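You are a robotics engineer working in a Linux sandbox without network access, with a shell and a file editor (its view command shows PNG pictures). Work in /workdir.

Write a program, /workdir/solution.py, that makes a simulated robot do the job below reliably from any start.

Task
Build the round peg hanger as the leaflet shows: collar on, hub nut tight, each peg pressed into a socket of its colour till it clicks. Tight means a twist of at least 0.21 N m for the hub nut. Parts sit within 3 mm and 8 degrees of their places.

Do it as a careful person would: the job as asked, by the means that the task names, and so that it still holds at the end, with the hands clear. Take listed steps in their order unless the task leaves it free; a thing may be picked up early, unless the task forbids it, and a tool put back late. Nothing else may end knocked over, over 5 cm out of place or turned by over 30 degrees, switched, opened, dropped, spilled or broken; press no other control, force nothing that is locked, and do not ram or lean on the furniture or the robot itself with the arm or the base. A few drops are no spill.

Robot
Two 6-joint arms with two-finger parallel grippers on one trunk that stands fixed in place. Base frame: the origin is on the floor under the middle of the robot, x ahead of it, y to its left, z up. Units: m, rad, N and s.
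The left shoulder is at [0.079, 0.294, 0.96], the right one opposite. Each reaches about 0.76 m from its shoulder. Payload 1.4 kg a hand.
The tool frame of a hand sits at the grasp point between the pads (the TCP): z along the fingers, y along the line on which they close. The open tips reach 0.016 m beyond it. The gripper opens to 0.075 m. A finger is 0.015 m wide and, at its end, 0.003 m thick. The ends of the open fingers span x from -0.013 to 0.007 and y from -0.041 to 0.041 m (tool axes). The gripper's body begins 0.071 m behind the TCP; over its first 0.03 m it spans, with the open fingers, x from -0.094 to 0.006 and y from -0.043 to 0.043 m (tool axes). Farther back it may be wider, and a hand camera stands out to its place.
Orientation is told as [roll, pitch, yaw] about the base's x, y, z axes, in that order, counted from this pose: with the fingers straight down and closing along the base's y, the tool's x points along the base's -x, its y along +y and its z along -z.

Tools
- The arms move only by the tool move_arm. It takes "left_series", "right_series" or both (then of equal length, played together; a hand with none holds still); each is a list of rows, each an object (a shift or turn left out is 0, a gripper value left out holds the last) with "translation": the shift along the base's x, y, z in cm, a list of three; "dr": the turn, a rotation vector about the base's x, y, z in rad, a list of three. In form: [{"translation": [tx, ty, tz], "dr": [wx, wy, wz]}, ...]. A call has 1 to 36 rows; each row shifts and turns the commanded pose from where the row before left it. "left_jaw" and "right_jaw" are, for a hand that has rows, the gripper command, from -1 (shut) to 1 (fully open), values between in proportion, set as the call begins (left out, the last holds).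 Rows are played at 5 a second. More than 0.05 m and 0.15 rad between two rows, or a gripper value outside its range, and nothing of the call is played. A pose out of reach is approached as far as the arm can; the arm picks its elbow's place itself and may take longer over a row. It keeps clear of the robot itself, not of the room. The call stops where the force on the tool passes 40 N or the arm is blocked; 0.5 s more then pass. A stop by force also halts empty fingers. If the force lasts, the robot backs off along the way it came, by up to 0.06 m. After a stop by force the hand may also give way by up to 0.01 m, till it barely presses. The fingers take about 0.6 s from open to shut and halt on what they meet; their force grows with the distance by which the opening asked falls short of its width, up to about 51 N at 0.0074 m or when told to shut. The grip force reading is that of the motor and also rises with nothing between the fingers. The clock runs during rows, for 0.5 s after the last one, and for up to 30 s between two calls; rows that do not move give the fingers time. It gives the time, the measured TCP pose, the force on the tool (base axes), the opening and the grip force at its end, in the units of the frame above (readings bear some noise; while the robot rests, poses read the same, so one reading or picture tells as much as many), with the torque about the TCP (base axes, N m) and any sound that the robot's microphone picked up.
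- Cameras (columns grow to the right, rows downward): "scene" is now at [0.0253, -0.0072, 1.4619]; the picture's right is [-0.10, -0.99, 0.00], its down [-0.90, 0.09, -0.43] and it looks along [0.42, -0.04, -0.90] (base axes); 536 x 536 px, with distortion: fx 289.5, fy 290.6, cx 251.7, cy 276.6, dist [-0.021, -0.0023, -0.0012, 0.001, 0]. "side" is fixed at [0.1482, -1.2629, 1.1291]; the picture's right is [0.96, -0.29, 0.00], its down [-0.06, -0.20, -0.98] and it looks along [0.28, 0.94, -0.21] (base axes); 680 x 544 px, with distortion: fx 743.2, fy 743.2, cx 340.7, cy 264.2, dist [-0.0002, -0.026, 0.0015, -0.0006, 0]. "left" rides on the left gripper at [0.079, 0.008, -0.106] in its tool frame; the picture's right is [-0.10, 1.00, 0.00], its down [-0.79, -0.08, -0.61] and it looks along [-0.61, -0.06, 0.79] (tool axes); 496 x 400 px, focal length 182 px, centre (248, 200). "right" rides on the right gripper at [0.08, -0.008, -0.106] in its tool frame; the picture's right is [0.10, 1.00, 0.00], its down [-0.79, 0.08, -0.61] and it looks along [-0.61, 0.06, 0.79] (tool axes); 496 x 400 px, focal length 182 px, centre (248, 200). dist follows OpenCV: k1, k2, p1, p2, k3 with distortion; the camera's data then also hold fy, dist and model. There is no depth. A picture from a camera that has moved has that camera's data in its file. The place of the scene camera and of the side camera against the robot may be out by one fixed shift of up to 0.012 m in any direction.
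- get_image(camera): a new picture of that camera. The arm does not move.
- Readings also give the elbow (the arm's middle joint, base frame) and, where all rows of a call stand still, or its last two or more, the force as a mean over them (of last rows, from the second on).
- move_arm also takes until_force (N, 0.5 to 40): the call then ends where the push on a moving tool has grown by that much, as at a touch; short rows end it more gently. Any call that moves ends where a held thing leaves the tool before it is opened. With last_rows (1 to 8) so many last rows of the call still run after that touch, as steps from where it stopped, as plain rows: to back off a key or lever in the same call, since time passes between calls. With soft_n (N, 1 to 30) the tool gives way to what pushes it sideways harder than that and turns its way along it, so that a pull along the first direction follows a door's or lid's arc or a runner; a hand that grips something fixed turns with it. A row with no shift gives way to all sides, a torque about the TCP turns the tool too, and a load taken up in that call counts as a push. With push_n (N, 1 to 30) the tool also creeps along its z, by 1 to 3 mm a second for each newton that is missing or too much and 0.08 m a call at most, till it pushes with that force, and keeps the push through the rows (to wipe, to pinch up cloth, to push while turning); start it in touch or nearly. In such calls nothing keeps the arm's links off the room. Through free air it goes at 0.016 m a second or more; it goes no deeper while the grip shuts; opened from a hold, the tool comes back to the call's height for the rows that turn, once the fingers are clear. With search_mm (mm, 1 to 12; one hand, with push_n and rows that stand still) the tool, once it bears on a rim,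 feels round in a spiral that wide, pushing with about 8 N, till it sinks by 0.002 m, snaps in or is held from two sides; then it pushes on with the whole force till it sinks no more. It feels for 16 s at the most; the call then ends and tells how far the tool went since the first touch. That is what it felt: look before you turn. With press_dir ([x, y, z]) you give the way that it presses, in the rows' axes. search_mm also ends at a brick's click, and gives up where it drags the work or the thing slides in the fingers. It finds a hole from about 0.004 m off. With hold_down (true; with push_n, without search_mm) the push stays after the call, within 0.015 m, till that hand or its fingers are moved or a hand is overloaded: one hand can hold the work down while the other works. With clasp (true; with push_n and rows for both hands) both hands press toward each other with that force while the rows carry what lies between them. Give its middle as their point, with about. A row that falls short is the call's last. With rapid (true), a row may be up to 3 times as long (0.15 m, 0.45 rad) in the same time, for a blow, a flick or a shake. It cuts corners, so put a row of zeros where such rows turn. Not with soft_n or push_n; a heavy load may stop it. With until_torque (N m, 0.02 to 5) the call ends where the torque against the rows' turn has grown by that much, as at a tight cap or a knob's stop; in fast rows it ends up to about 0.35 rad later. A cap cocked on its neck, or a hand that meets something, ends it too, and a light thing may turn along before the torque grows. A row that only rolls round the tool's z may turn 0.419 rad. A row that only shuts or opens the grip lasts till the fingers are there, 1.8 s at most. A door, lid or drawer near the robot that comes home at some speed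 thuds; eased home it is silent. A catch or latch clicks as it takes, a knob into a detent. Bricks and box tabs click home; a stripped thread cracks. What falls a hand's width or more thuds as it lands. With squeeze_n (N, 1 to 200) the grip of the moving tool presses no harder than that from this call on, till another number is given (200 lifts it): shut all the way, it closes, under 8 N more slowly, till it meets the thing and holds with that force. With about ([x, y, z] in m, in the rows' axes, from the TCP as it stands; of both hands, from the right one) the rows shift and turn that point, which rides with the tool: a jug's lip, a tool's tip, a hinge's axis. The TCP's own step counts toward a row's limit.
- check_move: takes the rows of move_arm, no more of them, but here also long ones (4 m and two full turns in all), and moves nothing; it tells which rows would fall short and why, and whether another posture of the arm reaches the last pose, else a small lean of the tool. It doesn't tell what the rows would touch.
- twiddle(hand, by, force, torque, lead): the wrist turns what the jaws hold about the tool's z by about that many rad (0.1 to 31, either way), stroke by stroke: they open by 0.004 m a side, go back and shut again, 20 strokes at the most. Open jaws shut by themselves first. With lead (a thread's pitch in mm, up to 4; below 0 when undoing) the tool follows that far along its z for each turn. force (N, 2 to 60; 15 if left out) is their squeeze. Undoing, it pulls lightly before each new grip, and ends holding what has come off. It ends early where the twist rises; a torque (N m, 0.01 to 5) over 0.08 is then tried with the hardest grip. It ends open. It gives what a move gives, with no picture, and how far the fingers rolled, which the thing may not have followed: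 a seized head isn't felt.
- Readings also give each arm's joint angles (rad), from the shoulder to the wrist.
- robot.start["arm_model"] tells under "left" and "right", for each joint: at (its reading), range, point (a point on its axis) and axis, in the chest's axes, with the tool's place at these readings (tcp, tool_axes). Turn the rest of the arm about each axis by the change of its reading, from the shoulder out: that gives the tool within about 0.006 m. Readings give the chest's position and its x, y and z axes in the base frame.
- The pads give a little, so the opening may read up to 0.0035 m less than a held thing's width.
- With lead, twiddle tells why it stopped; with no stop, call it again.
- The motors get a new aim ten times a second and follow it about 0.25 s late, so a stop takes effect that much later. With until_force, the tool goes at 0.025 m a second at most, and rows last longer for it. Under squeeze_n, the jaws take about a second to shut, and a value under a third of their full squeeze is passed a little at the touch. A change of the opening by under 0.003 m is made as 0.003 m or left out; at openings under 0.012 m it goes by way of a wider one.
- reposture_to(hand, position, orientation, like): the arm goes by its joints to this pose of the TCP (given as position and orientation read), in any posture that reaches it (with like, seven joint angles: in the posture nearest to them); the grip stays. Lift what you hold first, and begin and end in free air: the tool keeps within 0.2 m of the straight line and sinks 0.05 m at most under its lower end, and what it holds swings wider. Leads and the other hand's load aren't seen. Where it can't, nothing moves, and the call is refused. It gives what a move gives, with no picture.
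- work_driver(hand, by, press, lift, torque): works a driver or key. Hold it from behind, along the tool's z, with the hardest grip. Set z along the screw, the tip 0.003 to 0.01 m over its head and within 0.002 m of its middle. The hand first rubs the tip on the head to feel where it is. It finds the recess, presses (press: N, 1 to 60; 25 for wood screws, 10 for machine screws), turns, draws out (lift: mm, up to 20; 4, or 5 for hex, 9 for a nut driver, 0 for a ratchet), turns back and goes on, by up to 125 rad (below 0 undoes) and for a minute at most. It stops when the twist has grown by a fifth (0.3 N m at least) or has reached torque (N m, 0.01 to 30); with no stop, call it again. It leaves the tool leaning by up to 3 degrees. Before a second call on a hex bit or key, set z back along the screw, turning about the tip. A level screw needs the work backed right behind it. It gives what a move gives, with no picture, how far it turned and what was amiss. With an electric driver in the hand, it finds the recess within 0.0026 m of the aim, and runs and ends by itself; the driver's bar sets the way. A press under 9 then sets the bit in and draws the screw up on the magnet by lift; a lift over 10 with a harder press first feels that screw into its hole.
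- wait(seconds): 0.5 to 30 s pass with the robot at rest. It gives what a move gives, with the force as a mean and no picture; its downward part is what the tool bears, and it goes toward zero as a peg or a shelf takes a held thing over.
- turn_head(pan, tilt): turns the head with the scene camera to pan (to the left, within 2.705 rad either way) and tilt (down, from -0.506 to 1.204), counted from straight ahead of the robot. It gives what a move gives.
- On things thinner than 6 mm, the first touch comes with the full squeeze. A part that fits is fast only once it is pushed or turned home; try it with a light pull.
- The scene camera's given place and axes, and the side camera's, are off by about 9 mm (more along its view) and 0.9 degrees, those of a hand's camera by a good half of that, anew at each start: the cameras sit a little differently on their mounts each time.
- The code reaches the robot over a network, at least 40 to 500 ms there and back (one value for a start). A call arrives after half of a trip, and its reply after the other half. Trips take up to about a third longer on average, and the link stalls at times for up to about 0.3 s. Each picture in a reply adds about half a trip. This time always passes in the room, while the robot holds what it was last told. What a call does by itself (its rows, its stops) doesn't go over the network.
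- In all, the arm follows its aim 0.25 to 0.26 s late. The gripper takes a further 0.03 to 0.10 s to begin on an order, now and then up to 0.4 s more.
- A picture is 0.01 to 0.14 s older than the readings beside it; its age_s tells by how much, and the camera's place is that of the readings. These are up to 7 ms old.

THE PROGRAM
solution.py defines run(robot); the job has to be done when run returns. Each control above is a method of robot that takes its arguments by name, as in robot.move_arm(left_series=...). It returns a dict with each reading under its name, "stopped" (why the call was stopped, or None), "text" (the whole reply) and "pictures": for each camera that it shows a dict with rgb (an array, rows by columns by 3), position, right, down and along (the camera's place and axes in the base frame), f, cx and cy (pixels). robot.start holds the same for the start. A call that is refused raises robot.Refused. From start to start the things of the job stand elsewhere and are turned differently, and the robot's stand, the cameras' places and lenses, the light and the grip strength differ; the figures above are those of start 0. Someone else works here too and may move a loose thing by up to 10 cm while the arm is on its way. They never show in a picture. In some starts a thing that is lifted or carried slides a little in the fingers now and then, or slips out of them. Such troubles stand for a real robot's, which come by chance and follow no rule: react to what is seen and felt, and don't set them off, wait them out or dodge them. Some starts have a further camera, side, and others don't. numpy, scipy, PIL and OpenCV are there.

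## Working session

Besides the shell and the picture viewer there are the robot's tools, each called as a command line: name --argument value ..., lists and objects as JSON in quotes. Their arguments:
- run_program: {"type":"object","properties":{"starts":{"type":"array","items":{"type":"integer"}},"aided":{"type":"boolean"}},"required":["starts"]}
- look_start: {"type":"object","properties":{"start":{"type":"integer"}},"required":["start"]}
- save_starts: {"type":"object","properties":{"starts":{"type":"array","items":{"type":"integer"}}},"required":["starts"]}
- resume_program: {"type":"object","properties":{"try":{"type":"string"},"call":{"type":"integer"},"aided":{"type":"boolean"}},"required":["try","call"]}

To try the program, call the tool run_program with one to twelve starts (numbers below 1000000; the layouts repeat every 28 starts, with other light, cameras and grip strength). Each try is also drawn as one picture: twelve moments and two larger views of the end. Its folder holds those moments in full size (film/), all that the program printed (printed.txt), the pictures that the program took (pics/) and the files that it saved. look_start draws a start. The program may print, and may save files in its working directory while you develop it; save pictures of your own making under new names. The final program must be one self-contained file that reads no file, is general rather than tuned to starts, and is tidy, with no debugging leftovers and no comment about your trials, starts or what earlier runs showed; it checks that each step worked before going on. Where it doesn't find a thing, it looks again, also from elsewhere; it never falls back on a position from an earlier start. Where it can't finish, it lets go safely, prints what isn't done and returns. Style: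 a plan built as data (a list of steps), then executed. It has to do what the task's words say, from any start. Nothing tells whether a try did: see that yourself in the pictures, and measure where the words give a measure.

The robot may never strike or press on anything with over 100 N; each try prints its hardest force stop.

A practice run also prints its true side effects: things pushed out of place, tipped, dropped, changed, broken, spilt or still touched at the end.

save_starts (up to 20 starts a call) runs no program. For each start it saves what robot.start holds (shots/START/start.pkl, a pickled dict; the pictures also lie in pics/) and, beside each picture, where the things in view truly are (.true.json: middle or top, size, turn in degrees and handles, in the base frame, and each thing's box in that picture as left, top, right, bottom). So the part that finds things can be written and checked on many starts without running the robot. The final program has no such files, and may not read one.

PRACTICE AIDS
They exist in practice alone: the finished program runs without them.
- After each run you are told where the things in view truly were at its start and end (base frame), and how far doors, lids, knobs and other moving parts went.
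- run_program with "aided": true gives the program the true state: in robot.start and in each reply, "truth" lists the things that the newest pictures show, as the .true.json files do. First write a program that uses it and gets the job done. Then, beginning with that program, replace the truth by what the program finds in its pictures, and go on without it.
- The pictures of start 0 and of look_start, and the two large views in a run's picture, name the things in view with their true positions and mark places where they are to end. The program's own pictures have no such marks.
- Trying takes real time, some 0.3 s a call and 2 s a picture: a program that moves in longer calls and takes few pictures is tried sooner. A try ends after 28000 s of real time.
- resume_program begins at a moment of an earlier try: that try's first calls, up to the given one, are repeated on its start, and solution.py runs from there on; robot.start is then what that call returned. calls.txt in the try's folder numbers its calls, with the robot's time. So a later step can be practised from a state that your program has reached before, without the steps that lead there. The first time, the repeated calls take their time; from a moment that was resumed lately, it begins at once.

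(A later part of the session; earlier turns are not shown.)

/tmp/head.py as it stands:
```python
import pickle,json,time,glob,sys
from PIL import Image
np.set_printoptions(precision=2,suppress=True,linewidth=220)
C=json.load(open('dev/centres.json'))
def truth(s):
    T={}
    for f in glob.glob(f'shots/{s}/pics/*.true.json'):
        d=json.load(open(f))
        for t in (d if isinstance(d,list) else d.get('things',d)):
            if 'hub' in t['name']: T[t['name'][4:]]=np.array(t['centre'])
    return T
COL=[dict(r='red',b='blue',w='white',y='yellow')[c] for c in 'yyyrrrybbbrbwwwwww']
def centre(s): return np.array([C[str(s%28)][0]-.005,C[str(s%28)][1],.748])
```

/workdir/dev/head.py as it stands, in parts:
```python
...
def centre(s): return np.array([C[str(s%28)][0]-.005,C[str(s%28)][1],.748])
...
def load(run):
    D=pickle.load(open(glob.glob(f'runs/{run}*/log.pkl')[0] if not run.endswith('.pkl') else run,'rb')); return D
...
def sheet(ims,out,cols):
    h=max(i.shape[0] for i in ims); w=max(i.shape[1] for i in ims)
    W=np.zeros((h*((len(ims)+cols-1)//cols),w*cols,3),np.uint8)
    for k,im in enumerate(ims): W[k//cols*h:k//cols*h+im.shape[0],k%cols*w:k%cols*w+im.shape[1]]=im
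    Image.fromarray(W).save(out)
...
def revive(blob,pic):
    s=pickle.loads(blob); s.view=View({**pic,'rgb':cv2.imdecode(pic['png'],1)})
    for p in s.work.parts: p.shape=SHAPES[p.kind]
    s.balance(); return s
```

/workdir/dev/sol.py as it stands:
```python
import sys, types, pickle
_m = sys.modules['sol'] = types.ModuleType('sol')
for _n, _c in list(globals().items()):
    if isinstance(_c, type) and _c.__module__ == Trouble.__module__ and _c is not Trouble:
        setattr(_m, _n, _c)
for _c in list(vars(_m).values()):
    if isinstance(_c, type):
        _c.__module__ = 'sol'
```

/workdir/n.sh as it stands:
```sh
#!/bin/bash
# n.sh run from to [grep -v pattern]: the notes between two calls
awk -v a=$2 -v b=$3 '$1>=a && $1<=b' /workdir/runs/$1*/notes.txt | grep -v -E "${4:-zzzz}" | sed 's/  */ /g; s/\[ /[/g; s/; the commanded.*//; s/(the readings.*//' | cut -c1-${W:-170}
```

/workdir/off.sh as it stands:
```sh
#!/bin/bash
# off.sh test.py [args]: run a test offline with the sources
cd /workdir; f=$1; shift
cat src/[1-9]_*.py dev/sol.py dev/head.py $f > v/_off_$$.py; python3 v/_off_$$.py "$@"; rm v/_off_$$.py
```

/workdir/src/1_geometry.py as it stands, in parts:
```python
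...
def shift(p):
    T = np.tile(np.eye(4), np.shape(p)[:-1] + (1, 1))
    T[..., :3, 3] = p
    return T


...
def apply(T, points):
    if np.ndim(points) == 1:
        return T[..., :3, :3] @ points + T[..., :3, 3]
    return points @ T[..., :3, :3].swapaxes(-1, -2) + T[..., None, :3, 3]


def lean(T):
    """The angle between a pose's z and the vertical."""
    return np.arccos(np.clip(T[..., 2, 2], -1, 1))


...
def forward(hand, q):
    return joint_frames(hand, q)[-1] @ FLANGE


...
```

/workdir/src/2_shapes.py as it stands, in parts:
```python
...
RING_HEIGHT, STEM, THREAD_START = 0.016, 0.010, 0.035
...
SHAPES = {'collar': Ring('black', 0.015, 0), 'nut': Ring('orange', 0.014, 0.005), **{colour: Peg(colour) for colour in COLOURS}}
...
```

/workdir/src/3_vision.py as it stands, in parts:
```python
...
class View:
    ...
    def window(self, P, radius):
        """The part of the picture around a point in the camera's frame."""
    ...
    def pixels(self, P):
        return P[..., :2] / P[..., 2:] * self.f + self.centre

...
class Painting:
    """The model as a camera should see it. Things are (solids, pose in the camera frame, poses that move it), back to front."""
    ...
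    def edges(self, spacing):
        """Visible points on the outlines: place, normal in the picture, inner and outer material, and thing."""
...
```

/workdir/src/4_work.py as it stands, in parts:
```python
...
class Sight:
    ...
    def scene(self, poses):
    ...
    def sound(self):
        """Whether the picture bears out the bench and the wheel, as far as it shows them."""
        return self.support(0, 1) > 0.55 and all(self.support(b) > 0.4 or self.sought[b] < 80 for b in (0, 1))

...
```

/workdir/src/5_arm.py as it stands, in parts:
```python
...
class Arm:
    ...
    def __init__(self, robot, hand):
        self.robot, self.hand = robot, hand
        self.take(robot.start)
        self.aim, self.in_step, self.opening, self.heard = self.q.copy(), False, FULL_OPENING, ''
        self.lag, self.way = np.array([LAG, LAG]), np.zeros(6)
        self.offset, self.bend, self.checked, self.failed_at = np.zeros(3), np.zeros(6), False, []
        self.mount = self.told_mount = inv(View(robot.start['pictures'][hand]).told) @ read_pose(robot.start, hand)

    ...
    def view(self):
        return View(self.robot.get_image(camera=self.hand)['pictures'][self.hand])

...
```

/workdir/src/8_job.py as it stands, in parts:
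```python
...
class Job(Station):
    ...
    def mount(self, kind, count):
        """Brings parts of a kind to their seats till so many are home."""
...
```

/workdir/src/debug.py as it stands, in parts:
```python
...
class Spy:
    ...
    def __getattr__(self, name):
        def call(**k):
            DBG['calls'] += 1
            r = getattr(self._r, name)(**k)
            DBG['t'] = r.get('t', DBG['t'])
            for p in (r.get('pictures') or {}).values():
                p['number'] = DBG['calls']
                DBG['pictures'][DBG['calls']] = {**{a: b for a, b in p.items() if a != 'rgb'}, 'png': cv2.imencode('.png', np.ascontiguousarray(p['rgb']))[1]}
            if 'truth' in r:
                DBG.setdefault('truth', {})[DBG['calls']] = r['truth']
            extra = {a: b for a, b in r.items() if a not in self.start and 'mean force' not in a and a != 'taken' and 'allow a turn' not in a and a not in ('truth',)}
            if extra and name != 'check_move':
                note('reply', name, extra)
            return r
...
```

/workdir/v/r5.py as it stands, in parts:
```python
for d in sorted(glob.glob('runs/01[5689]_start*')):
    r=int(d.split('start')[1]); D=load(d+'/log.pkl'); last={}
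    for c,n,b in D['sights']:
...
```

```bash
cd /workdir && sed -i "s/ and a != 'taken'/ and a != 'taken' and a != 'stops so far'/" src/debug.py && for f in runs/020_*/notes.txt; do sed -i -E "/reply (move_arm|reposture_to|get_image) \{'stops so far': '[^']*'\}$/d; s/'stops so far': '[^']*', //" $f; done; ./n.sh 020_start129 420 525 "look|nudge|in hand"; grep -E "^(44[5-9]|45[0-4]) " runs/020_start129/calls.txt | cut -c1-260
```

```text
420 649 off [2. -0.7 -1.9] lean [-0.3 0.2]
420 649 wiggle
422 653 off [3.1 -0.7 -2.2] lean [-0.5 0.4]
422 653 wiggle
424 658 off [4.3 -0.9 -2.3] lean [-0.4 0.6]
428 663 off [1.1 -0. 2.2] lean [0.3 0.1]
430 665 off [2.4 0.1 -1.4] lean [-0.5 -0.1]
430 665 wiggle
432 669 off [5.1 -0.8 -2.3] lean [-0.5 0.1]
432 669 wiggle
434 674 off [6.8 -1.5 -3. ] lean [-0.4 0.1]
438 679 off [1.7 -0.3 4.2] lean [0.1 -0.1]
440 680 off [2.1 0.4 4.3] lean [-0.1 -0.6]
442 682 off [2.5 1. -1.6] lean [-0.5 0.1]
442 682 wiggle
444 687 off [-1.3 2.7 -5.8] lean [-0.2 -0.1]
445 689 press 14.0 [-4.6, -0.9, 17.8]
446 689 pressed [-1.3 1.2 2.6] lean [-0.1 -0.2]
447 692 press 20.0 [-2.8, 1.1, 20.9]
448 692 pressed [-1.4 1.4 2.6] lean [0.6 0.2]
449 694 press 26.0 [1.7, 2.1, 22.2]
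450 694 pressed [-1. 1.2 2.5] lean [0.1 -0.8]
451 697 reply move_arm {'right hand out of reach, approached as far as the arm can': "row 7 (row 7: the arm would meet the robot's body; short by 0.022 m and 0.087 rad)",
451 697 TROUBLE right hand out of reach, approached as far as the arm can
452 698 reply move_arm {'stopped in row 1 (right hand)': 'the force on the tool passed its limit at 190 N 
452 698 TROUBLE stopped in row 1 (right hand): the force on the tool passed its limit at 190 N 
457 705 seat red 11 high -1.0 fit 0.19
459 709 head [431 112] [577 211] wheel [-18.8 -2. -192.9]
461 713 find red [-64. -156.] fit 0.74 [-67.1 -165.2 6.4] axis [-21.7 -97.6 -1.3]
461 713 way red right cost 14.4 [-61.2 -138.9 6.8] to bench None tilt 80 hold [-11.3 0. 53. ]
463 719 again fit 0.72 [-1. 0. 0.]
465 721 again fit 0.82 [0.5 0.5 0. ]
470 728 grip width 8.0
470 728 TROUBLE the fingers missed the red part
474 737 find red [-68. -160.] fit 0.74 [-67.2 -167. 7. ] axis [-17.2 -98.5 -2.3]
474 737 way red right cost 15.5 [-62.5 -140.4 7.6] to bench None tilt 90 hold [12. 0. 45.]
476 743 again fit 0.70 [-0.3 1.2 -0. ]
478 745 again fit 0.65 [-0.3 -0.3 0. ]
482 749 again fit 0.55 [-0.3 4.6 0. ]
482 749 grip width 12.8 [-2.9 0.7 -0.7 9.2 2.2 24. ]
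492 773 head [424 121] [580 222] wheel [-18.6 -1.5 -181.2]
494 778 find red [-96. 164.] fit 0.79 [-106.6 170.6 10.5] axis [-86.6 48.4 12.4]
494 778 way red right cost 4.9 [-83.2 157.5 7.2] to wheel 5 tilt 55 hold [-8.1 0. 57.3]
497 791 again fit 0.81 [1. -1.8 0. ]
499 793 again fit 0.84 [0.8 0.5 0. ]
503 797 again fit 0.73 [-0.8 -2.3 0. ]
503 797 grip width 11.2 [0.2 2.9 -0.3 -7. -4.3 -5.1]
510 812 off [1.9 -0.2 4.3] lean [-0.2 0. ]
512 813 off [1.7 2.7 4. ] lean [0. -0.5]
514 814 off [1.4 1. 3.9] lean [0.2 0.4]
515 817 reply move_arm {'stopped in row 5 (right hand)': 'the held thing left the tool
515 817 TROUBLE stopped in row 5 (right hand): the held thing left the tool
521 828 head [430 117] [587 217] wheel [-19. -1.1 -177.3]
523 833 find red [112. 68.] fit 0.56 [106.1 70.9 8.9] axis [-5.6 99. -12.8]
523 833 TROUBLE no hand can bring the red part to its seat
525 836 TROUBLE no hand can bring the red part to its seat
445 689.4 s move_arm
446 689.5 s get_image
447 691.8 s move_arm
448 692.0 s get_image
449 694.5 s move_arm
450 694.7 s get_image
451 697.4 s move_arm
452 698.3 s move_arm
453 699.8 s move_arm
454 702.0 s move_arm
```

```bash
cd /workdir && W=400 ./n.sh 020_start129 451 452 "TROUBLE"; ./n.sh 020_start129 354 419 "look|nudge"; cat > v/f2.py <<'E'
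D=load(sys.argv[1]); M={m['call']:m for m in D['moves']}
for c in map(int,sys.argv[2:]):
    m=M[c]; h=m['hand']
    print(c,m['who'],len(m['aims']),'pos0',forward(h,m['q0'])[:3,3]*1000,'->',forward(h,m['q'])[:3,3]*1000,'aim',forward(h,m['aims'][-1])[:3,3]*1000,'lead',((m['aims'][-1]-m['q'])*1000).round(),'F',m['force'],'w %.1f'%(m['width']*1000))
E
./off.sh v/f2.py 020_start129 225 227 228 229 283 285 286 449 451 452 453
```

```text
451 697 reply move_arm {'right hand out of reach, approached as far as the arm can': "row 7 (row 7: the arm would meet the robot's body; short by 0.022 m and 0.087 rad)", 'stops so far': '2, the hardest at 40 N'}
452 698 reply move_arm {'stopped in row 1 (right hand)': 'the force on the tool passed its limit at 190 N 
354 553 seat white 17 high 1.5 fit 0.48
354 553 == red peg 1
354 553 way red right cost 0.5 [-75. 222. 12.] to wheel 2 tilt 40 hold [-2.3 0. 46.1]
362 571 grip width 12.8 [0.7 -0.5 -0.5 4.5 1.2 -4.3]
367 579 in hand 0.85 0.88 [-0. 0.5 -35. ]
369 581 off [0.2 -3.4 2.4] lean [0.1 0.6]
371 582 off [0.1 -1.9 2.4] lean [0. 0.1]
373 584 off [2.5 1.8 3.2] lean [-0.6 -1.3]
375 585 off [3. 1.2 3.7] lean [1.8 1.5]
377 587 off [1. 0.3 -1. ] lean [-0.5 0.9]
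378 589 reply move_arm {'heard': 'snap', 'stops so far': '2, the hardest at 40 N'}
378 589 press 14.0 snap [-1.8, -0.5, 15.4]
381 592 seat red 2 high 1.0 fit 0.67
381 592 == red peg 2
381 592 way red right cost 1.2 [-75. 277. 12.] to wheel 11 tilt 50 hold [-1.9 0. 45.7]
389 602 grip width 12.4 [2.2 -0.8 0.5 -4.2 -0.5 -12. ]
394 610 in hand 0.79 0.80 [4. -4.5 -150. ]
396 613 off [-0.1 -1.8 1.1] lean [0.6 0.2]
398 614 off [1.7 0.2 2.3] lean [0.2 0. ]
400 616 off [2.1 0.3 -1. ] lean [-0.7 0.1]
400 616 wiggle
402 621 off [2.2 0.2 -1. ] lean [-0.7 -0.1]
402 621 wiggle
404 626 off [2.9 0.2 -1. ] lean [-1.1 -0.3]
406 628 in hand 0.83 0.84 [-1.1 0.9 20. ]
408 630 off [0.5 0.2 2.5] lean [-0.1 -0. ]
410 632 off [1.8 0.4 -1.8] lean [-0.4 -0.1]
410 632 wiggle
412 637 off [2.5 0.3 -1.8] lean [-0.3 0.1]
412 637 wiggle
414 642 off [2.8 0.4 -1.6] lean [-0.4 -0. ]
416 644 in hand 0.82 0.85 [-1.1 0.9 20. ]
418 647 off [2.1 -0.1 4.2] lean [-0.2 0.1]
225 touch_down 5 pos0 [ 540.55 -139.31  829.85] -> [ 540.99 -140.29  828.65] aim [ 545.53 -140.43  827.9 ] lead [ -3.   5.  -4. -16.  -0.   7.] F [5.0, 1.5, 1.8] w 16.4
227 press 6 pos0 [ 540.99 -140.29  828.65] -> [ 540.44 -141.09  820.26] aim [ 495.83 -156.11  756.  ] lead [ -3. 116.  41.  57.  10.  -1.] F [0.0, 0.3, 1.6] w 16.4
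228 let_go 3 pos0 [ 540.44 -141.09  820.26] -> [ 540.35 -140.62  820.36] aim [ 540.44 -141.09  820.26] lead [-1.  0.  0.  0. -1.  0.] F [0.0, 0.9, 0.6] w 36.4
229 glide 3 pos0 [ 540.35 -140.62  820.36] -> [ 541.26 -141.26  844.71] aim [ 546.23 -139.62  858.57] lead [  1. -20. -15.   5.  -2.   2.] F [-1.3, 0.7, -2.9] w 36.4
283 touch_down 5 pos0 [ 484.5  -171.54  832.71] -> [ 483.2  -172.36  829.53] aim [ 484.29 -171.8   832.61] lead [ -2. -13.  10. -13.   6.  -9.] F [7.4, 2.7, -0.3] w 16.4
285 press 6 pos0 [ 483.2  -172.36  829.53] -> [ 481.98 -172.54  820.18] aim [ 427.82 -189.95  769.46] lead [-3. 87. 61. 80. 11. -6.] F [-0.1, 0.9, 2.4] w 16.4
286 let_go 3 pos0 [ 481.98 -172.54  820.18] -> [ 481.97 -172.71  820.35] aim [ 481.98 -172.54  820.18] lead [ 1.  0.  1. -1. -1. -0.] F [0.6, 0.3, -0.2] w 36.4
449 press 4 pos0 [ 440.69 -226.73  802.71] -> [ 439.09 -227.61  801.48] aim [ 294.72 -261.79  725.86] lead [  0. 106.  92. 381.  64.  -6.] F [1.7, 2.1, 22.2] w 12.4
451 press 4 pos0 [ 439.09 -227.61  801.48] -> [ 439.1  -225.39  801.7 ] aim [ 267.77 -265.5   721.27] lead [  3. 129. 106. 444.  88.   5.] F [2.5, -0.4, 20.7] w 12.4
452 let_go 3 pos0 [ 439.1  -225.39  801.7 ] -> [ 411.23 -232.25  776.56] aim [ 439.1  -225.39  801.7 ] lead [  2. -32. -19. -75. -17.   5.] F [0.1, 0.3, 2.7] w 35.6
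453 let_go 3 pos0 [ 411.23 -232.25  776.56] -> [ 407.43 -234.68  775.46] aim [ 411.23 -232.25  776.56] lead [ -1.   2.  -1. -19.   8.  -4.] F [-2.1, -1.8, 2.2] w 41.6
```

```bash
cd /workdir && cat > v/show.py <<'E'
# show.py run radius_mm cols calls... : crops round the held part (or the TCP) with the model's outline
D=load(sys.argv[1]); rad=float(sys.argv[2])/1000; cols=int(sys.argv[3]); last={n:b for c,n,b in D['sights']}; ims=[]; size=1280//cols
for n in map(int,sys.argv[4:]):
    n=min((k for k in last if k is not None and k>=n)); s=revive(last[n],D['pictures'][n]); part=[p for p in s.work.parts if s.arm is not None and p.on is s.arm]
    if rad>0 and s.arm is not None:
        w=s.view.window(apply(s.arm.mount@part[0].pose,part[0].shape.middle*.5) if part else apply(s.arm.mount,np.array([0,0,.02])),rad)
    else: w=s.view
    k=size/w.w; im=cv2.resize(np.clip(w.rgb*110/max(np.median(w.rgb),60),0,255).astype(np.uint8),None,fx=k,fy=k,interpolation=cv2.INTER_CUBIC)
    things=[(a,T,[0] if b or a[0][0] not in('hand','unknown') else []) for a,T,b in s.scene(s.poses)[0]]
    for u,v in (w.pixels(Painting(w,things).edges(2)[0])+.5)*k-.5: im[int(round(v)),int(round(u))]=(255,0,255) if rad<=0 else (255,255,255)
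    cv2.putText(im,'%d'%n,(1,11),0,.45,(255,255,0)); ims.append(im)
sheet(ims,'v/a.png',cols)
E
./off.sh v/show.py 020_start129 42 4 398 400 404 424 434 444 446 450; ./n.sh 020_start129 396 450 "off|nudge|in hand|wiggle|press" | cut -d' ' -f1,4- | awk 'NR%2'
```

```text
396 0 [390 333] [489 471] jump [0.3 -2.7 0. ] wheel [-4.5 -3. -52.4]
400 0 [376 345] [499 468] jump [-0.3 2. 0.3] wheel [-4.5 -2.9 -53.6]
404 0 [378 346] [491 471] jump [0.3 -0.4 -0.1] wheel [-4.5 -3. -52.2]
408 0 [402 332] [485 464] jump [0.3 -0.2 0.5] wheel [-4.3 -2.9 -52.9]
412 0 [382 340] [508 477] jump [0.1 0.1 -0.1] wheel [-4.5 -2.9 -52.8]
416 0 [340 301] [409 396] jump [0.1 -0.7 -0.1] wheel [-6. -3. -68.9]
420 0 [362 349] [482 473] jump [-0. 0.1 0.4] wheel [-6.5 -3. -65.6]
424 0 [349 341] [463 463] jump [-0.1 0.5 -0. ] wheel [-8.5 -2.1 -86.2]
428 0 [413 330] [525 456] jump [0.2 0. 0.4] wheel [-13.6 -2. -122.1]
432 0 [435 343] [517 466] jump [-0.4 1.3 -0.5] wheel [-15.5 -1.4 -140.5]
436 0 [471 320] [555 412] jump [0.3 -0.7 -0.2] wheel [-20.1 -1.5 -176.3]
440 0 [460 307] [534 437] jump [0. 0. -0.2] wheel [-20.1 -1.4 -175.3]
444 0 [419 328] [498 471] jump [-0.7 1.8 -0.5] wheel [-19.9 -1.4 -173.7]
448 0 [65 26] [478 534] jump [-3.4 6.1 1.8] wheel [-20.3 3.1 -221.7]
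450 0 [56 25] [477 537] jump [1.8 5. -1.1] wheel [-20.3 1.9 -172.4]
```

View /workdir/v/a.png

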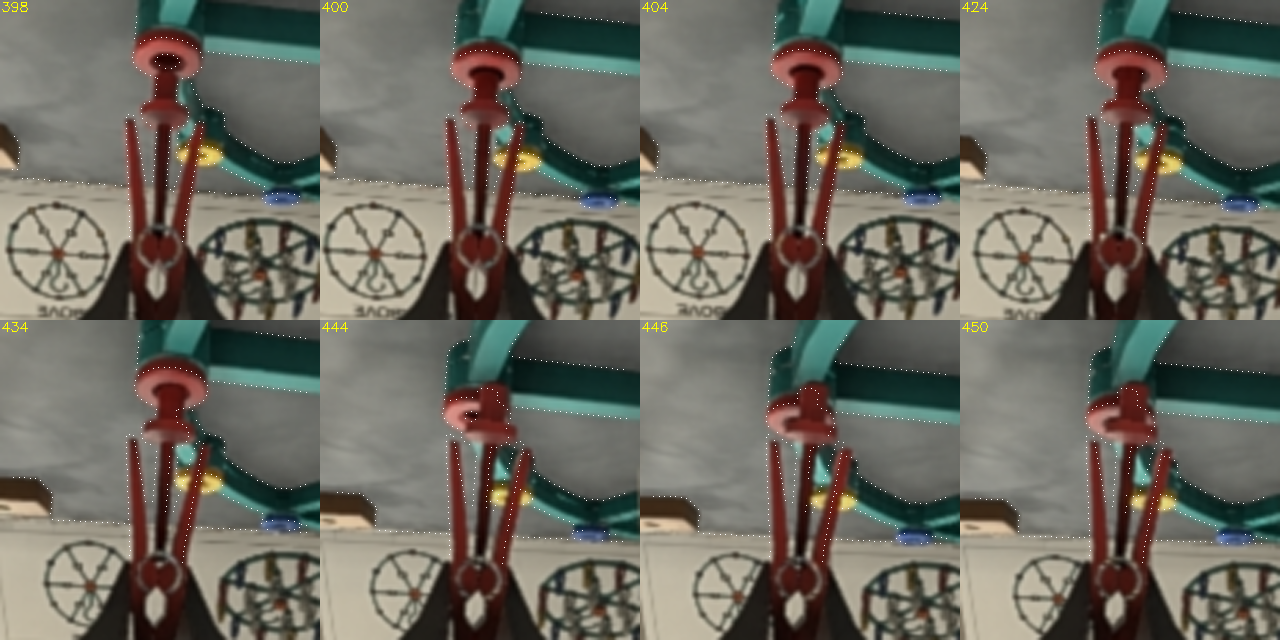

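```bash
cd /workdir && cat > st.py <<'E'
# st.py runs... : one line for each part that was carried
import sys,re,glob
for r in sys.argv[1:]:
  for f in sorted(glob.glob(f'/workdir/runs/{r}*/notes.txt')):
    print('#',f.split('/')[3]); out=''
    for l in open(f):
        w=re.sub(r'[\[\],]',' ',l).split()
        if len(w)<3: continue
        k=w[2]
        if k=='way':
            print(out) if out else 0; out='%s %s%s t%s c%s>%s '%(w[0],w[3][:3],w[4][0].upper(),w[w.index('tilt')+1],w[6],w[w.index('tilt')-1])
        elif k=='off': x,y,z=map(float,w[3:6]); out+=('(%.0f,%.0f,%.1f)'%(x,y,z) if z<1 else '.')
        elif k=='wiggle': out+='W'
        elif k=='press': out+=' P%d%s'%(float(w[3]),'S' if 'snap' in l else '')
        elif k=='pressed': out+='=%s '%w[5]
        elif k=='seat': out+=' h%s/%s'%(w[6],w[8])
        elif k=='in' and float(w[5])-float(w[4])>.1: out+=' slid%s/%s(%s)'%(w[4],w[5],','.join(w[6:9]))
        elif k=='TROUBLE': out+=' !'+('stop'+w[w.index('N')-1]+'N' if 'limit at' in l else ' '.join(w[3:])[-34:])
        elif k=='find': out+=' find'+w[7]
    print(out)
E
python3 st.py 020_start132 020_start115
```

```text
# 020_start132
 find0.82
13 colL t10 c1.5>0 ....(3,-2,0.7)W(2,-2,0.7)W(0,-0,-2.5)..(-1,0,-7.8) P3=0.1  h-1.0/0.53 find0.66
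59 nutR t30 c0.3>1 .(0,-1,0.2)W.W.(-1,-1,0.3)(0,-0,0.7)(0,-0,0.7)W(1,-1,0.4)W(-0,-1,-2.7)...W.W....W.W....(-0,-0,-0.1)W(-1,-2,-7.3) P3=1.2  h0.7/0.51
263 whiL t30 c0.4>19 ..(0,-0,0.6)(1,-1,-1.3) P14S h0.8/0.59
288 whiL t25 c0.0>14 (-2,2,0.5)(-1,1,-1.0)(-1,1,-1.0)(-0,0,-1.7)(-0,0,-2.0) P14S h0.2/0.58
315 whiL t20 c0.0>15 (-2,0,-0.2)(-2,0,-0.6)(-2,0,-0.6)(-1,0,-0.6)(-0,-0,-3.2) P14S h1.0/0.63
341 whiR t25 c0.3>18 .(0,-0,-0.9) P14=8. ....(-0,-1,-1.3)W(0,-0,-1.6) !stop40N
381 whiR t35 c0.2>16 ...(-0,0,-1.2) P14S h1.0/0.44
405 whiR t20 c0.0>17 (-0,-1,0.6)(-0,-0,0.5)(1,-0,-1.3) P14S h1.0/0.57
428 redL t40 c0.5>2 (-2,-1,0.3)(-1,-0,0.3)(2,-1,0.2)(2,-1,-0.3)(2,-1,-0.4)W(2,-1,-0.3)W(1,-1,-0.8) P14=8.3 ..(0,-0,-0.6)W(2,-0,-0.9) P14S h-0.5/0.69
472 redL t20 c0.0>5 ..(-0,0,-1.5) P14S h0.2/0.79
495 redL t35 c0.1>11 (-2,1,0.7).(-0,-0,0.4)(0,-1,-1.5) P14S h0.0/0.74
519 redL t15 c0.0>8 ....(1,-0,-1.5) P14S h1.0/0.77
545 yelL t40 c1.2>3 ...(1,-0,-0.1)(2,-0,-0.8) P14=8.7 ....(-0,1,-1.2)W(1,0,-1.1) P14S h1.0/0.36
590 yelR t30 c0.4>12 ...(0,0,-1.5) P14=4.1  P20S h0.2/0.69
618 yelR t60 c0.9>6 ..(1,1,-1.2) P14S h0.0/0.61
640 yelR t20 c0.0>9 .(1,-0,-1.8) P14S h0.2/0.71
660 bluL t40 c1.5>13 (-1,1,-0.7)(0,0,-2.2)(0,0,-3.3) P14S h1.0/0.82
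685 bluL t20 c0.0>4 .(0,-1,-1.4) P14=0.6  h1.0/0.69
707 bluR t20 c0.3>10 ..(1,-0,-1.3) P14=3.9  P20S h-0.5/0.60
735 bluR t30 c0.1>7 ..(1,1,-0.8) P14S h1.0/0.63
# 020_start115
 find0.89
13 colL t30 c2.1>0 .(-1,0,-5.9) P3=-0.3  h-1.0/0.49 find0.71
41 nutR t140 c16.6>None  ! camera does not make out the work
55 nutR t140 c9.9>None  ! camera does not make out the work
62 nutR t140 c12.9>None  ! camera does not make out the work
69 nutR t140 c15.8>None  ! camera does not make out the work
76 nutR t140 c17.0>None  slid0.30/0.43(-8.7,13.4,185.) find0.69
89 nutL t50 c4.8>1 ....(0,2,-6.7) P3=-3.9  h-5.3/0.50
1258 whiL t20 c0.3>19 .(1,-1,-0.0)(1,-1,-0.3)(1,-1,-0.3)(1,-1,-0.8) P14S h1.5/0.45
1286 whiL t20 c0.0>14 (-1,0,0.7)(2,-2,0.9)(1,-0,0.8)(1,-0,0.7)(1,-0,-1.0) P14S h1.0/0.45
1312 whiR t20 c0.3>15 (-1,1,-0.1)(0,0,-0.5)(1,1,-1.2) P14=0.2  h0.5/0.67
1337 whiR t20 c0.0>18 ..(1,0,-1.1) P14S h3.0/0.54
1359 whiR t10 c0.0>17 .(-1,-1,-1.5) P14S h0.5/0.55
1380 whiL t10 c0.3>16 ..(0,0,-1.9) P14S h1.0/0.48
1404 redL t25 c0.0>2 (-2,0,0.2)(-2,0,-0.4)(-1,0,-0.7)(-0,0,-1.4)(-0,-0,-1.6) P14S h-0.8/0.68
1430 redL t20 c0.0>5 ..(1,-1,-1.3) P14S h1.5/0.69
1452 redL t25 c0.0>11 ....(-0,0,-1.6) P14S h0.0/0.74
1478 redL t10 c0.5>8  slid0.36/0.51(-4.4,7.1,215.)..(-1,1,-5.3) P14=1.9  P20=1.8  P26=1.8  P31=1.8  h2.3/0.33
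1510 redL t10 c0.5>8  !the fingers missed the red part find0.18 find0.35 find0.55 !can bring the red part to its seat !can bring the red part to its seat !can bring the red part to its seat !can bring the red part to its seat !can bring the red part to its seat
```

```bash
cd /workdir && ./n.sh 020_start115 1478 1530 "look|nudge" ; ./off.sh v/show.py 020_start115 55 4 1484 1488 1490 1494 1496 1498 1509 1513
```

```text
1478 1866 seat red 11 high 0.0 fit 0.74
1478 1866 == red peg 4
1478 1866 way red left cost 0.5 [-75. 277. 12.] to wheel 8 tilt 10 hold [-3. 0. 48.5]
1487 1879 grip width 12.7 [1. -0.9 0.6 -0.6 7.2 -10.6]
1492 1886 in hand 0.36 0.51 [-4.4 7.1 215. ]
1494 1889 off [-0. -0.5 2.1] lean [0.5 -0.1]
1496 1890 off [0.2 -0.4 1.9] lean [0.4 -0.1]
1498 1892 off [-0.6 1.2 -5.3] lean [0.4 -0.1]
1499 1895 press 14.0 [-1.8, 2.2, 16.5]
1500 1895 pressed [0.5 1.4 1.9] lean [-0.3 -0.3]
1501 1897 press 20.0 [-1.4, 2.7, 20.5]
1502 1897 pressed [0.4 1.8 1.8] lean [-0.3 -0.2]
1503 1899 press 26.0 [-0.4, 0.8, 23.6]
1504 1899 pressed [0.6 1.4 1.8] lean [-0.3 -0.3]
1505 1901 press 31.0 [-1.5, 1.8, 27.3]
1506 1901 pressed [0.5 1.7 1.8] lean [-0.3 -0.3]
1507 1903 reply move_arm {'heard': 'thud, thud'}
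1510 1909 seat red 8 high 2.3 fit 0.33
1510 1909 way red left cost 0.5 [-128. 0. 17.8] to wheel 8 tilt 10 hold [-3. 0. 48.5]
1517 1920 grip width 0.0
1517 1920 TROUBLE the fingers missed the red part
1522 1931 find red [168. -492.] fit 0.18 [187.3 -498. 4.9] axis [-6.7 99. 12.6]
1524 1936 head [505 163] [654 299] wheel [-5.7 10.4 -35.9]
1526 1941 find red [160. 60.] fit 0.35 [157.6 42.9 6.6] axis [-11.4 -99.3 -1.6]
1528 1944 find red [148. -52.] fit 0.55 [165. -37.6 5.1] axis [-79.4 60.4 7.3]
1528 1944 TROUBLE no hand can bring the red part to its seat
1530 1948 TROUBLE no hand can bring the red part to its seat
```

View /workdir/v/a.png

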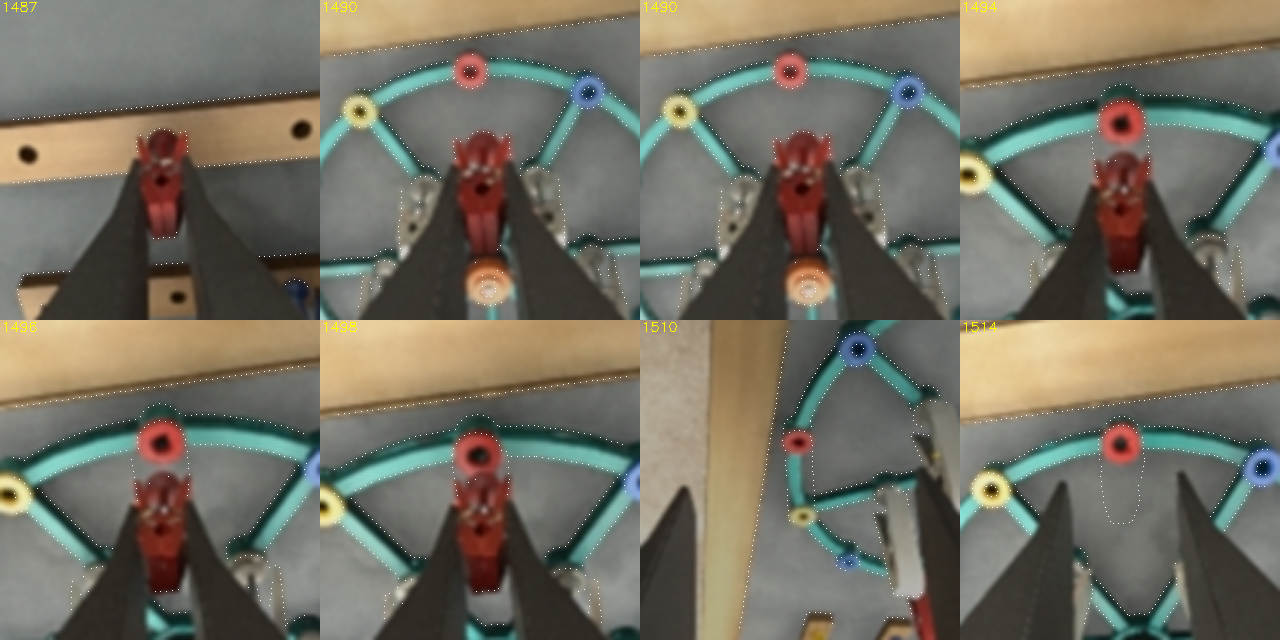

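```bash
cd /workdir && grep -h "heard" runs/020_*/notes.txt | awk '{print $4, $6, $7}' | cut -c1-40 | sort | uniq -c; cat > v/tr.py <<'E'
# tr.py runs: truth against belief for held parts: for each carry, the error (mm, tool axes) at each look, and the true tilt
for r in sys.argv[1:]:
  for d in sorted(glob.glob(f'runs/{r}*')):
    D=load(d+'/log.pkl'); L=int(d.split('start')[1]); last={n:b for c,n,b in D['sights'] if n is not None}; cur=None; print('\n#',d)
    for n,b in last.items():
        if n not in D.get('truth',{}): continue
        s=pickle.loads(b); part=[p for p in s.work.parts if p.on is s.arm and s.arm is not None]
        if not part or not s.sound(): continue
        p=part[0]; sh=SHAPES[p.kind]; T=shift(centre(L))@inv(s.poses[0])@s.arm.mount@p.pose
        mid=apply(T,[0,0,(sh.top-STEM)/2 if isinstance(sh,Peg) else .008]); t=min(D['truth'][n],key=lambda t:norm(np.array(t['centre'])-mid)); e=(np.array(t['centre'])-mid)*1000
        if norm(e)>25: continue
        k=s.work.parts.index(p)
        if k!=cur: cur=k; cnt=0; print('\n',n,p.kind[:3],end=' ')
        cnt+=1
        if cnt in (1,3,6,12,20): print('(%.0f %.0f %.0f|%.0f/%.0f)'%(*e,t['tilt'],np.degrees(lean(T))),end='')
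    del D
E
./off.sh v/tr.py 020
```

```text
      3 move_arm 'snap', 'stopped
     18 move_arm 'snap', 'stops
     11 move_arm 'snap'} 
      1 move_arm 'thud, thud'}

# runs/020_start115

 25 col (-0 -1 -0|1/1)(-1 -0 -1|0/0)
 51 nut (-0 3 -1|82/91)(0 3 -2|83/90)(0 2 -2|75/90)(0 -0 4|175/1)
 1270 whi (0 2 -0|0/1)(-0 1 1|1/0)(0 1 0|1/0)
 1296 whi (-0 2 -0|1/1)(0 2 0|1/0)(-0 2 0|1/0)
 1414 red (1 2 0|0/1)(0 1 -1|1/0)(-0 0 -0|0/1)
 1440 red (-0 2 0|0/1)(-1 2 -0|1/0)
 1462 red (-0 2 0|0/1)(-0 1 1|1/0)(-0 2 0|0/1)
 1490 red (-1 2 -0|1/1)(-1 0 8|12/0)(-1 1 9|13/0)
# runs/020_start129

 36 col (-1 -0 -1|0/0)(0 -0 0|1/1)(1 -0 -0|1/1)
 75 nut (-0 0 -0|0/1)(-1 0 1|0/0)
 301 whi (0 1 0|1/0)(-0 0 0|2/0)
 342 whi (0 1 0|2/0)(0 1 0|2/0)
 365 red (6 -5 -1|1/3)(-1 1 0|1/1)(-4 3 -0|1/2)
 392 red (-0 0 1|1/1)(-0 0 0|2/1)(-1 1 1|1/1)(-0 1 0|2/0)(-1 1 1|4/0)
# runs/020_start132

 25 col (1 0 0|1/0)(0 -0 0|0/1)(0 -0 -0|1/0)(0 -0 -0|0/0)
 69 nut (0 2 -1|6/1)(0 1 -1|5/0)(0 2 -1|4/1)(1 2 -1|4/0)(1 1 -1|4/1)
 299 whi (1 2 -0|0/1)(-0 1 0|1/1)(0 1 -0|1/0)
 325 whi (-0 0 -0|1/1)(0 0 0|1/0)(-0 1 -0|1/0)
 440 red (1 -1 -1|0/0)(-1 0 0|1/1)(0 0 -0|2/2)(0 0 -0|1/0)
 483 red (-0 0 -0|0/0)(-0 -0 0|0/0)
 505 red (0 -1 0|2/1)(-1 -1 1|1/1)(-0 -0 -0|1/0)
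 529 red (0 1 0|0/1)(-2 3 -1|1/1)(-2 5 0|1/0)
 558 yel (1 1 0|2/0)(1 2 -0|2/1)(1 1 -0|1/1)(1 2 -0|2/1)
 602 yel (0 -1 0|0/1)(-1 -1 0|1/0)(-1 -0 0|0/0)
 628 yel (1 1 -0|1/1)(0 0 0|0/0)
 650 yel (-2 3 2|2/1)(-0 2 -0|0/0)
 673 blu (2 1 -0|1/1)(0 -1 0|1/0)
 695 blu (1 1 -1|1/0)(1 1 -0|1/0)
 721 blu (1 -1 -0|1/0)(1 -0 1|1/0)(0 -0 1|0/0)
 745 blu (-0 -0 0|2/1)(-1 1 -0|1/1)
```

```bash
cd /workdir && ./n.sh 020_start115 36 104 "look [12]|nudge" | cut -c1-130; ./n.sh 020_start115 105 1258 "look|nudge|turn|free" | awk 'NR<8 || NR%12==0'
```

```text
 37 61 look 0 [532 681] [609 844] jump [-1.6 -3.7 0.1] wheel [-0.6 0.9 0.8]
 37 61 seat collar 0 high -1.0 fit 0.49
 37 61 == hub nut on
 39 66 head [503 202] [640 360] wheel [0.6 0.7 1.7]
 41 70 look 0 [560 216] [671 259] jump [-1.8 0.2 -1.4] wheel [-0.8 0.6 1.7]
 41 70 find nut [28. -388.] fit 0.71 [31. -389.5 7.6] axis [28. 36.9 -88.6]
 41 70 way nut right cost 16.6 [28.8 -392.4 14.7] to bench None tilt 140 hold [-6.4 0. 3.3]
 43 74 look 0 [396 210] [568 267] jump [0.3 -2.1 -0.2] wheel [-0.7 1.6 1. ]
 43 74 again fit 0.64 [2.9 -1.5 0. ]
 45 77 look 0 [630 268] [797 359] jump [1.7 -0.3 -0. ] wheel [-0.8 1.7 -1.3]
 45 77 again fit 0.76 [-0.6 -0.6 0. ]
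 48 81 look 0 [657 207] [786 269] jump [0.1 -0. 0.2] wheel [-0.7 1.8 -0.6]
 48 81 again fit 0.74 [-0.4 -1.6 -1.7]
 48 81 grip width 28.1 [-0.8 -1.8 2. 1.6 -3.2 2.3]
 51 88 look 0 [456 167] [508 200] jump [4.4 -0.7 -5.9] wheel [-0.4 0.5 1.5]
 53 91 look 0 [217 150] [281 429] jump [1. -1.2 0.4] wheel [0.1 0.9 4.6]
 53 91 TROUBLE the right camera does not make out the work
 55 96 way nut right cost 9.9 [6.3 0. 3.6] to bench None tilt 140 hold [-7.1 0. 1.3]
 58 99 look 0 [478 158] [516 192] jump [0.4 0.1 0.7] wheel [-0.3 0.6 2.2]
 60 102 look 0 [260 120] [299 426] jump [-1.3 0.5 0.9] wheel [-1.3 0.8 1. ]
 60 102 TROUBLE the right camera does not make out the work
 62 107 way nut right cost 12.9 [6.3 0. 3.6] to bench None tilt 140 hold [-7.1 0. 1.3]
 65 110 look 0 [465 151] [508 181] jump [-0.2 -0.1 0. ] wheel [-0.2 0.5 2.9]
 67 112 look 0 [225 143] [283 421] jump [-1.6 -0.3 2.7] wheel [2.7 2.2 13.2]
 67 112 TROUBLE the right camera does not make out the work
 69 117 way nut right cost 15.8 [6.3 0. 3.6] to bench None tilt 140 hold [-7.1 0. 1.3]
 72 121 look 0 [453 206] [488 240] jump [-1.7 0.5 0.5] wheel [-0.3 0.5 1.9]
 74 123 look 0 [221 133] [262 407] jump [0.6 -0.4 0.6] wheel [1.7 1.6 4.3]
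 74 123 TROUBLE the right camera does not make out the work
 76 128 way nut right cost 17.0 [6.3 0. 3.6] to bench None tilt 140 hold [-7.1 0. 1.3]
 79 132 look 0 [466 56] [515 78] jump [1.7 -0.2 -1. ] wheel [-0.3 0.4 0.1]
 81 135 look 0 [278 203] [310 405] jump [1.2 -0.2 -1.1] wheel [-1.3 0.8 1.8]
 81 135 in hand 0.30 0.43 [-8.7 13.4 185. ]
 87 150 head [509 206] [652 356] wheel [0.6 0.6 0. ]
 89 155 look 0 [477 111] [576 173] jump [1.2 -1. 1.1] wheel [-0.2 1. 1.1]
 89 155 find nut [-104. 168.] fit 0.69 [-108. 163.2 14.3] axis [6. 99.6 -6. ]
 89 155 way nut left cost 4.8 [-108.5 155.2 14.8] to wheel 1 tilt 50 hold [5.4 0. 15.5]
 91 160 look 0 [336 458] [390 620] jump [0.5 -0.8 -0.9] wheel [-0.2 0.4 0.3]
 91 160 again fit 0.71 [-0.7 3.6 0. ]
 93 162 look 0 [530 62] [718 91] jump [0.2 0.5 1.2] wheel [-0.8 1.3 -0.2]
 93 162 again fit 0.52 [0. -2.5 0. ]
 97 167 look 0 [465 20] [607 34] jump [0.7 1.5 0.4] wheel [-0.7 1.1 -1.2]
 97 167 again fit 0.26 [-0.3 -2.7 0. ]
 97 167 grip width 26.5 [0.2 -0. 1.2 2.7 -13.9 7. ]
101 178 look 0 [352 360] [494 464] jump [0.6 -0.5 0.7] wheel [-0.9 1.4 0.7]
103 180 look 0 [508 603] [554 719] jump [-0.4 -1.6 0.8] wheel [-0.7 1.4 0.3]
103 180 in hand 0.79 0.82 [5. -5.5 -100. ]
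105 183 off [-0.8 -1.2 1.4] lean [0.7 0. ]
107 184 off [3.1 -1.2 1.9] lean [-0.1 0.8]
109 186 off [2.2 -0.8 2.1] lean [0. 0.8]
111 188 off [0.6 -0.1 2.5] lean [0.6 0.6]
113 190 off [0.2 1.6 -6.7] lean [0.5 -0.5]
114 192 press 3.0 [-1.1, 0.8, 3.9]
115 192 pressed [1.1 0.6 -3.9] lean [-1. 0.]
132 229 stroke z 29.56 width 26.5
431 601 stroke z 25.00 width 28.6
815 1052 stroke z 23.69 width 28.6
1196 1501 stroke z 22.64 width 28.7
```

```bash
cd /workdir && ./off.sh v/show.py 020_start115 0 4 41 43 45 49 52 85 89 97
```

```text
(no output)
```

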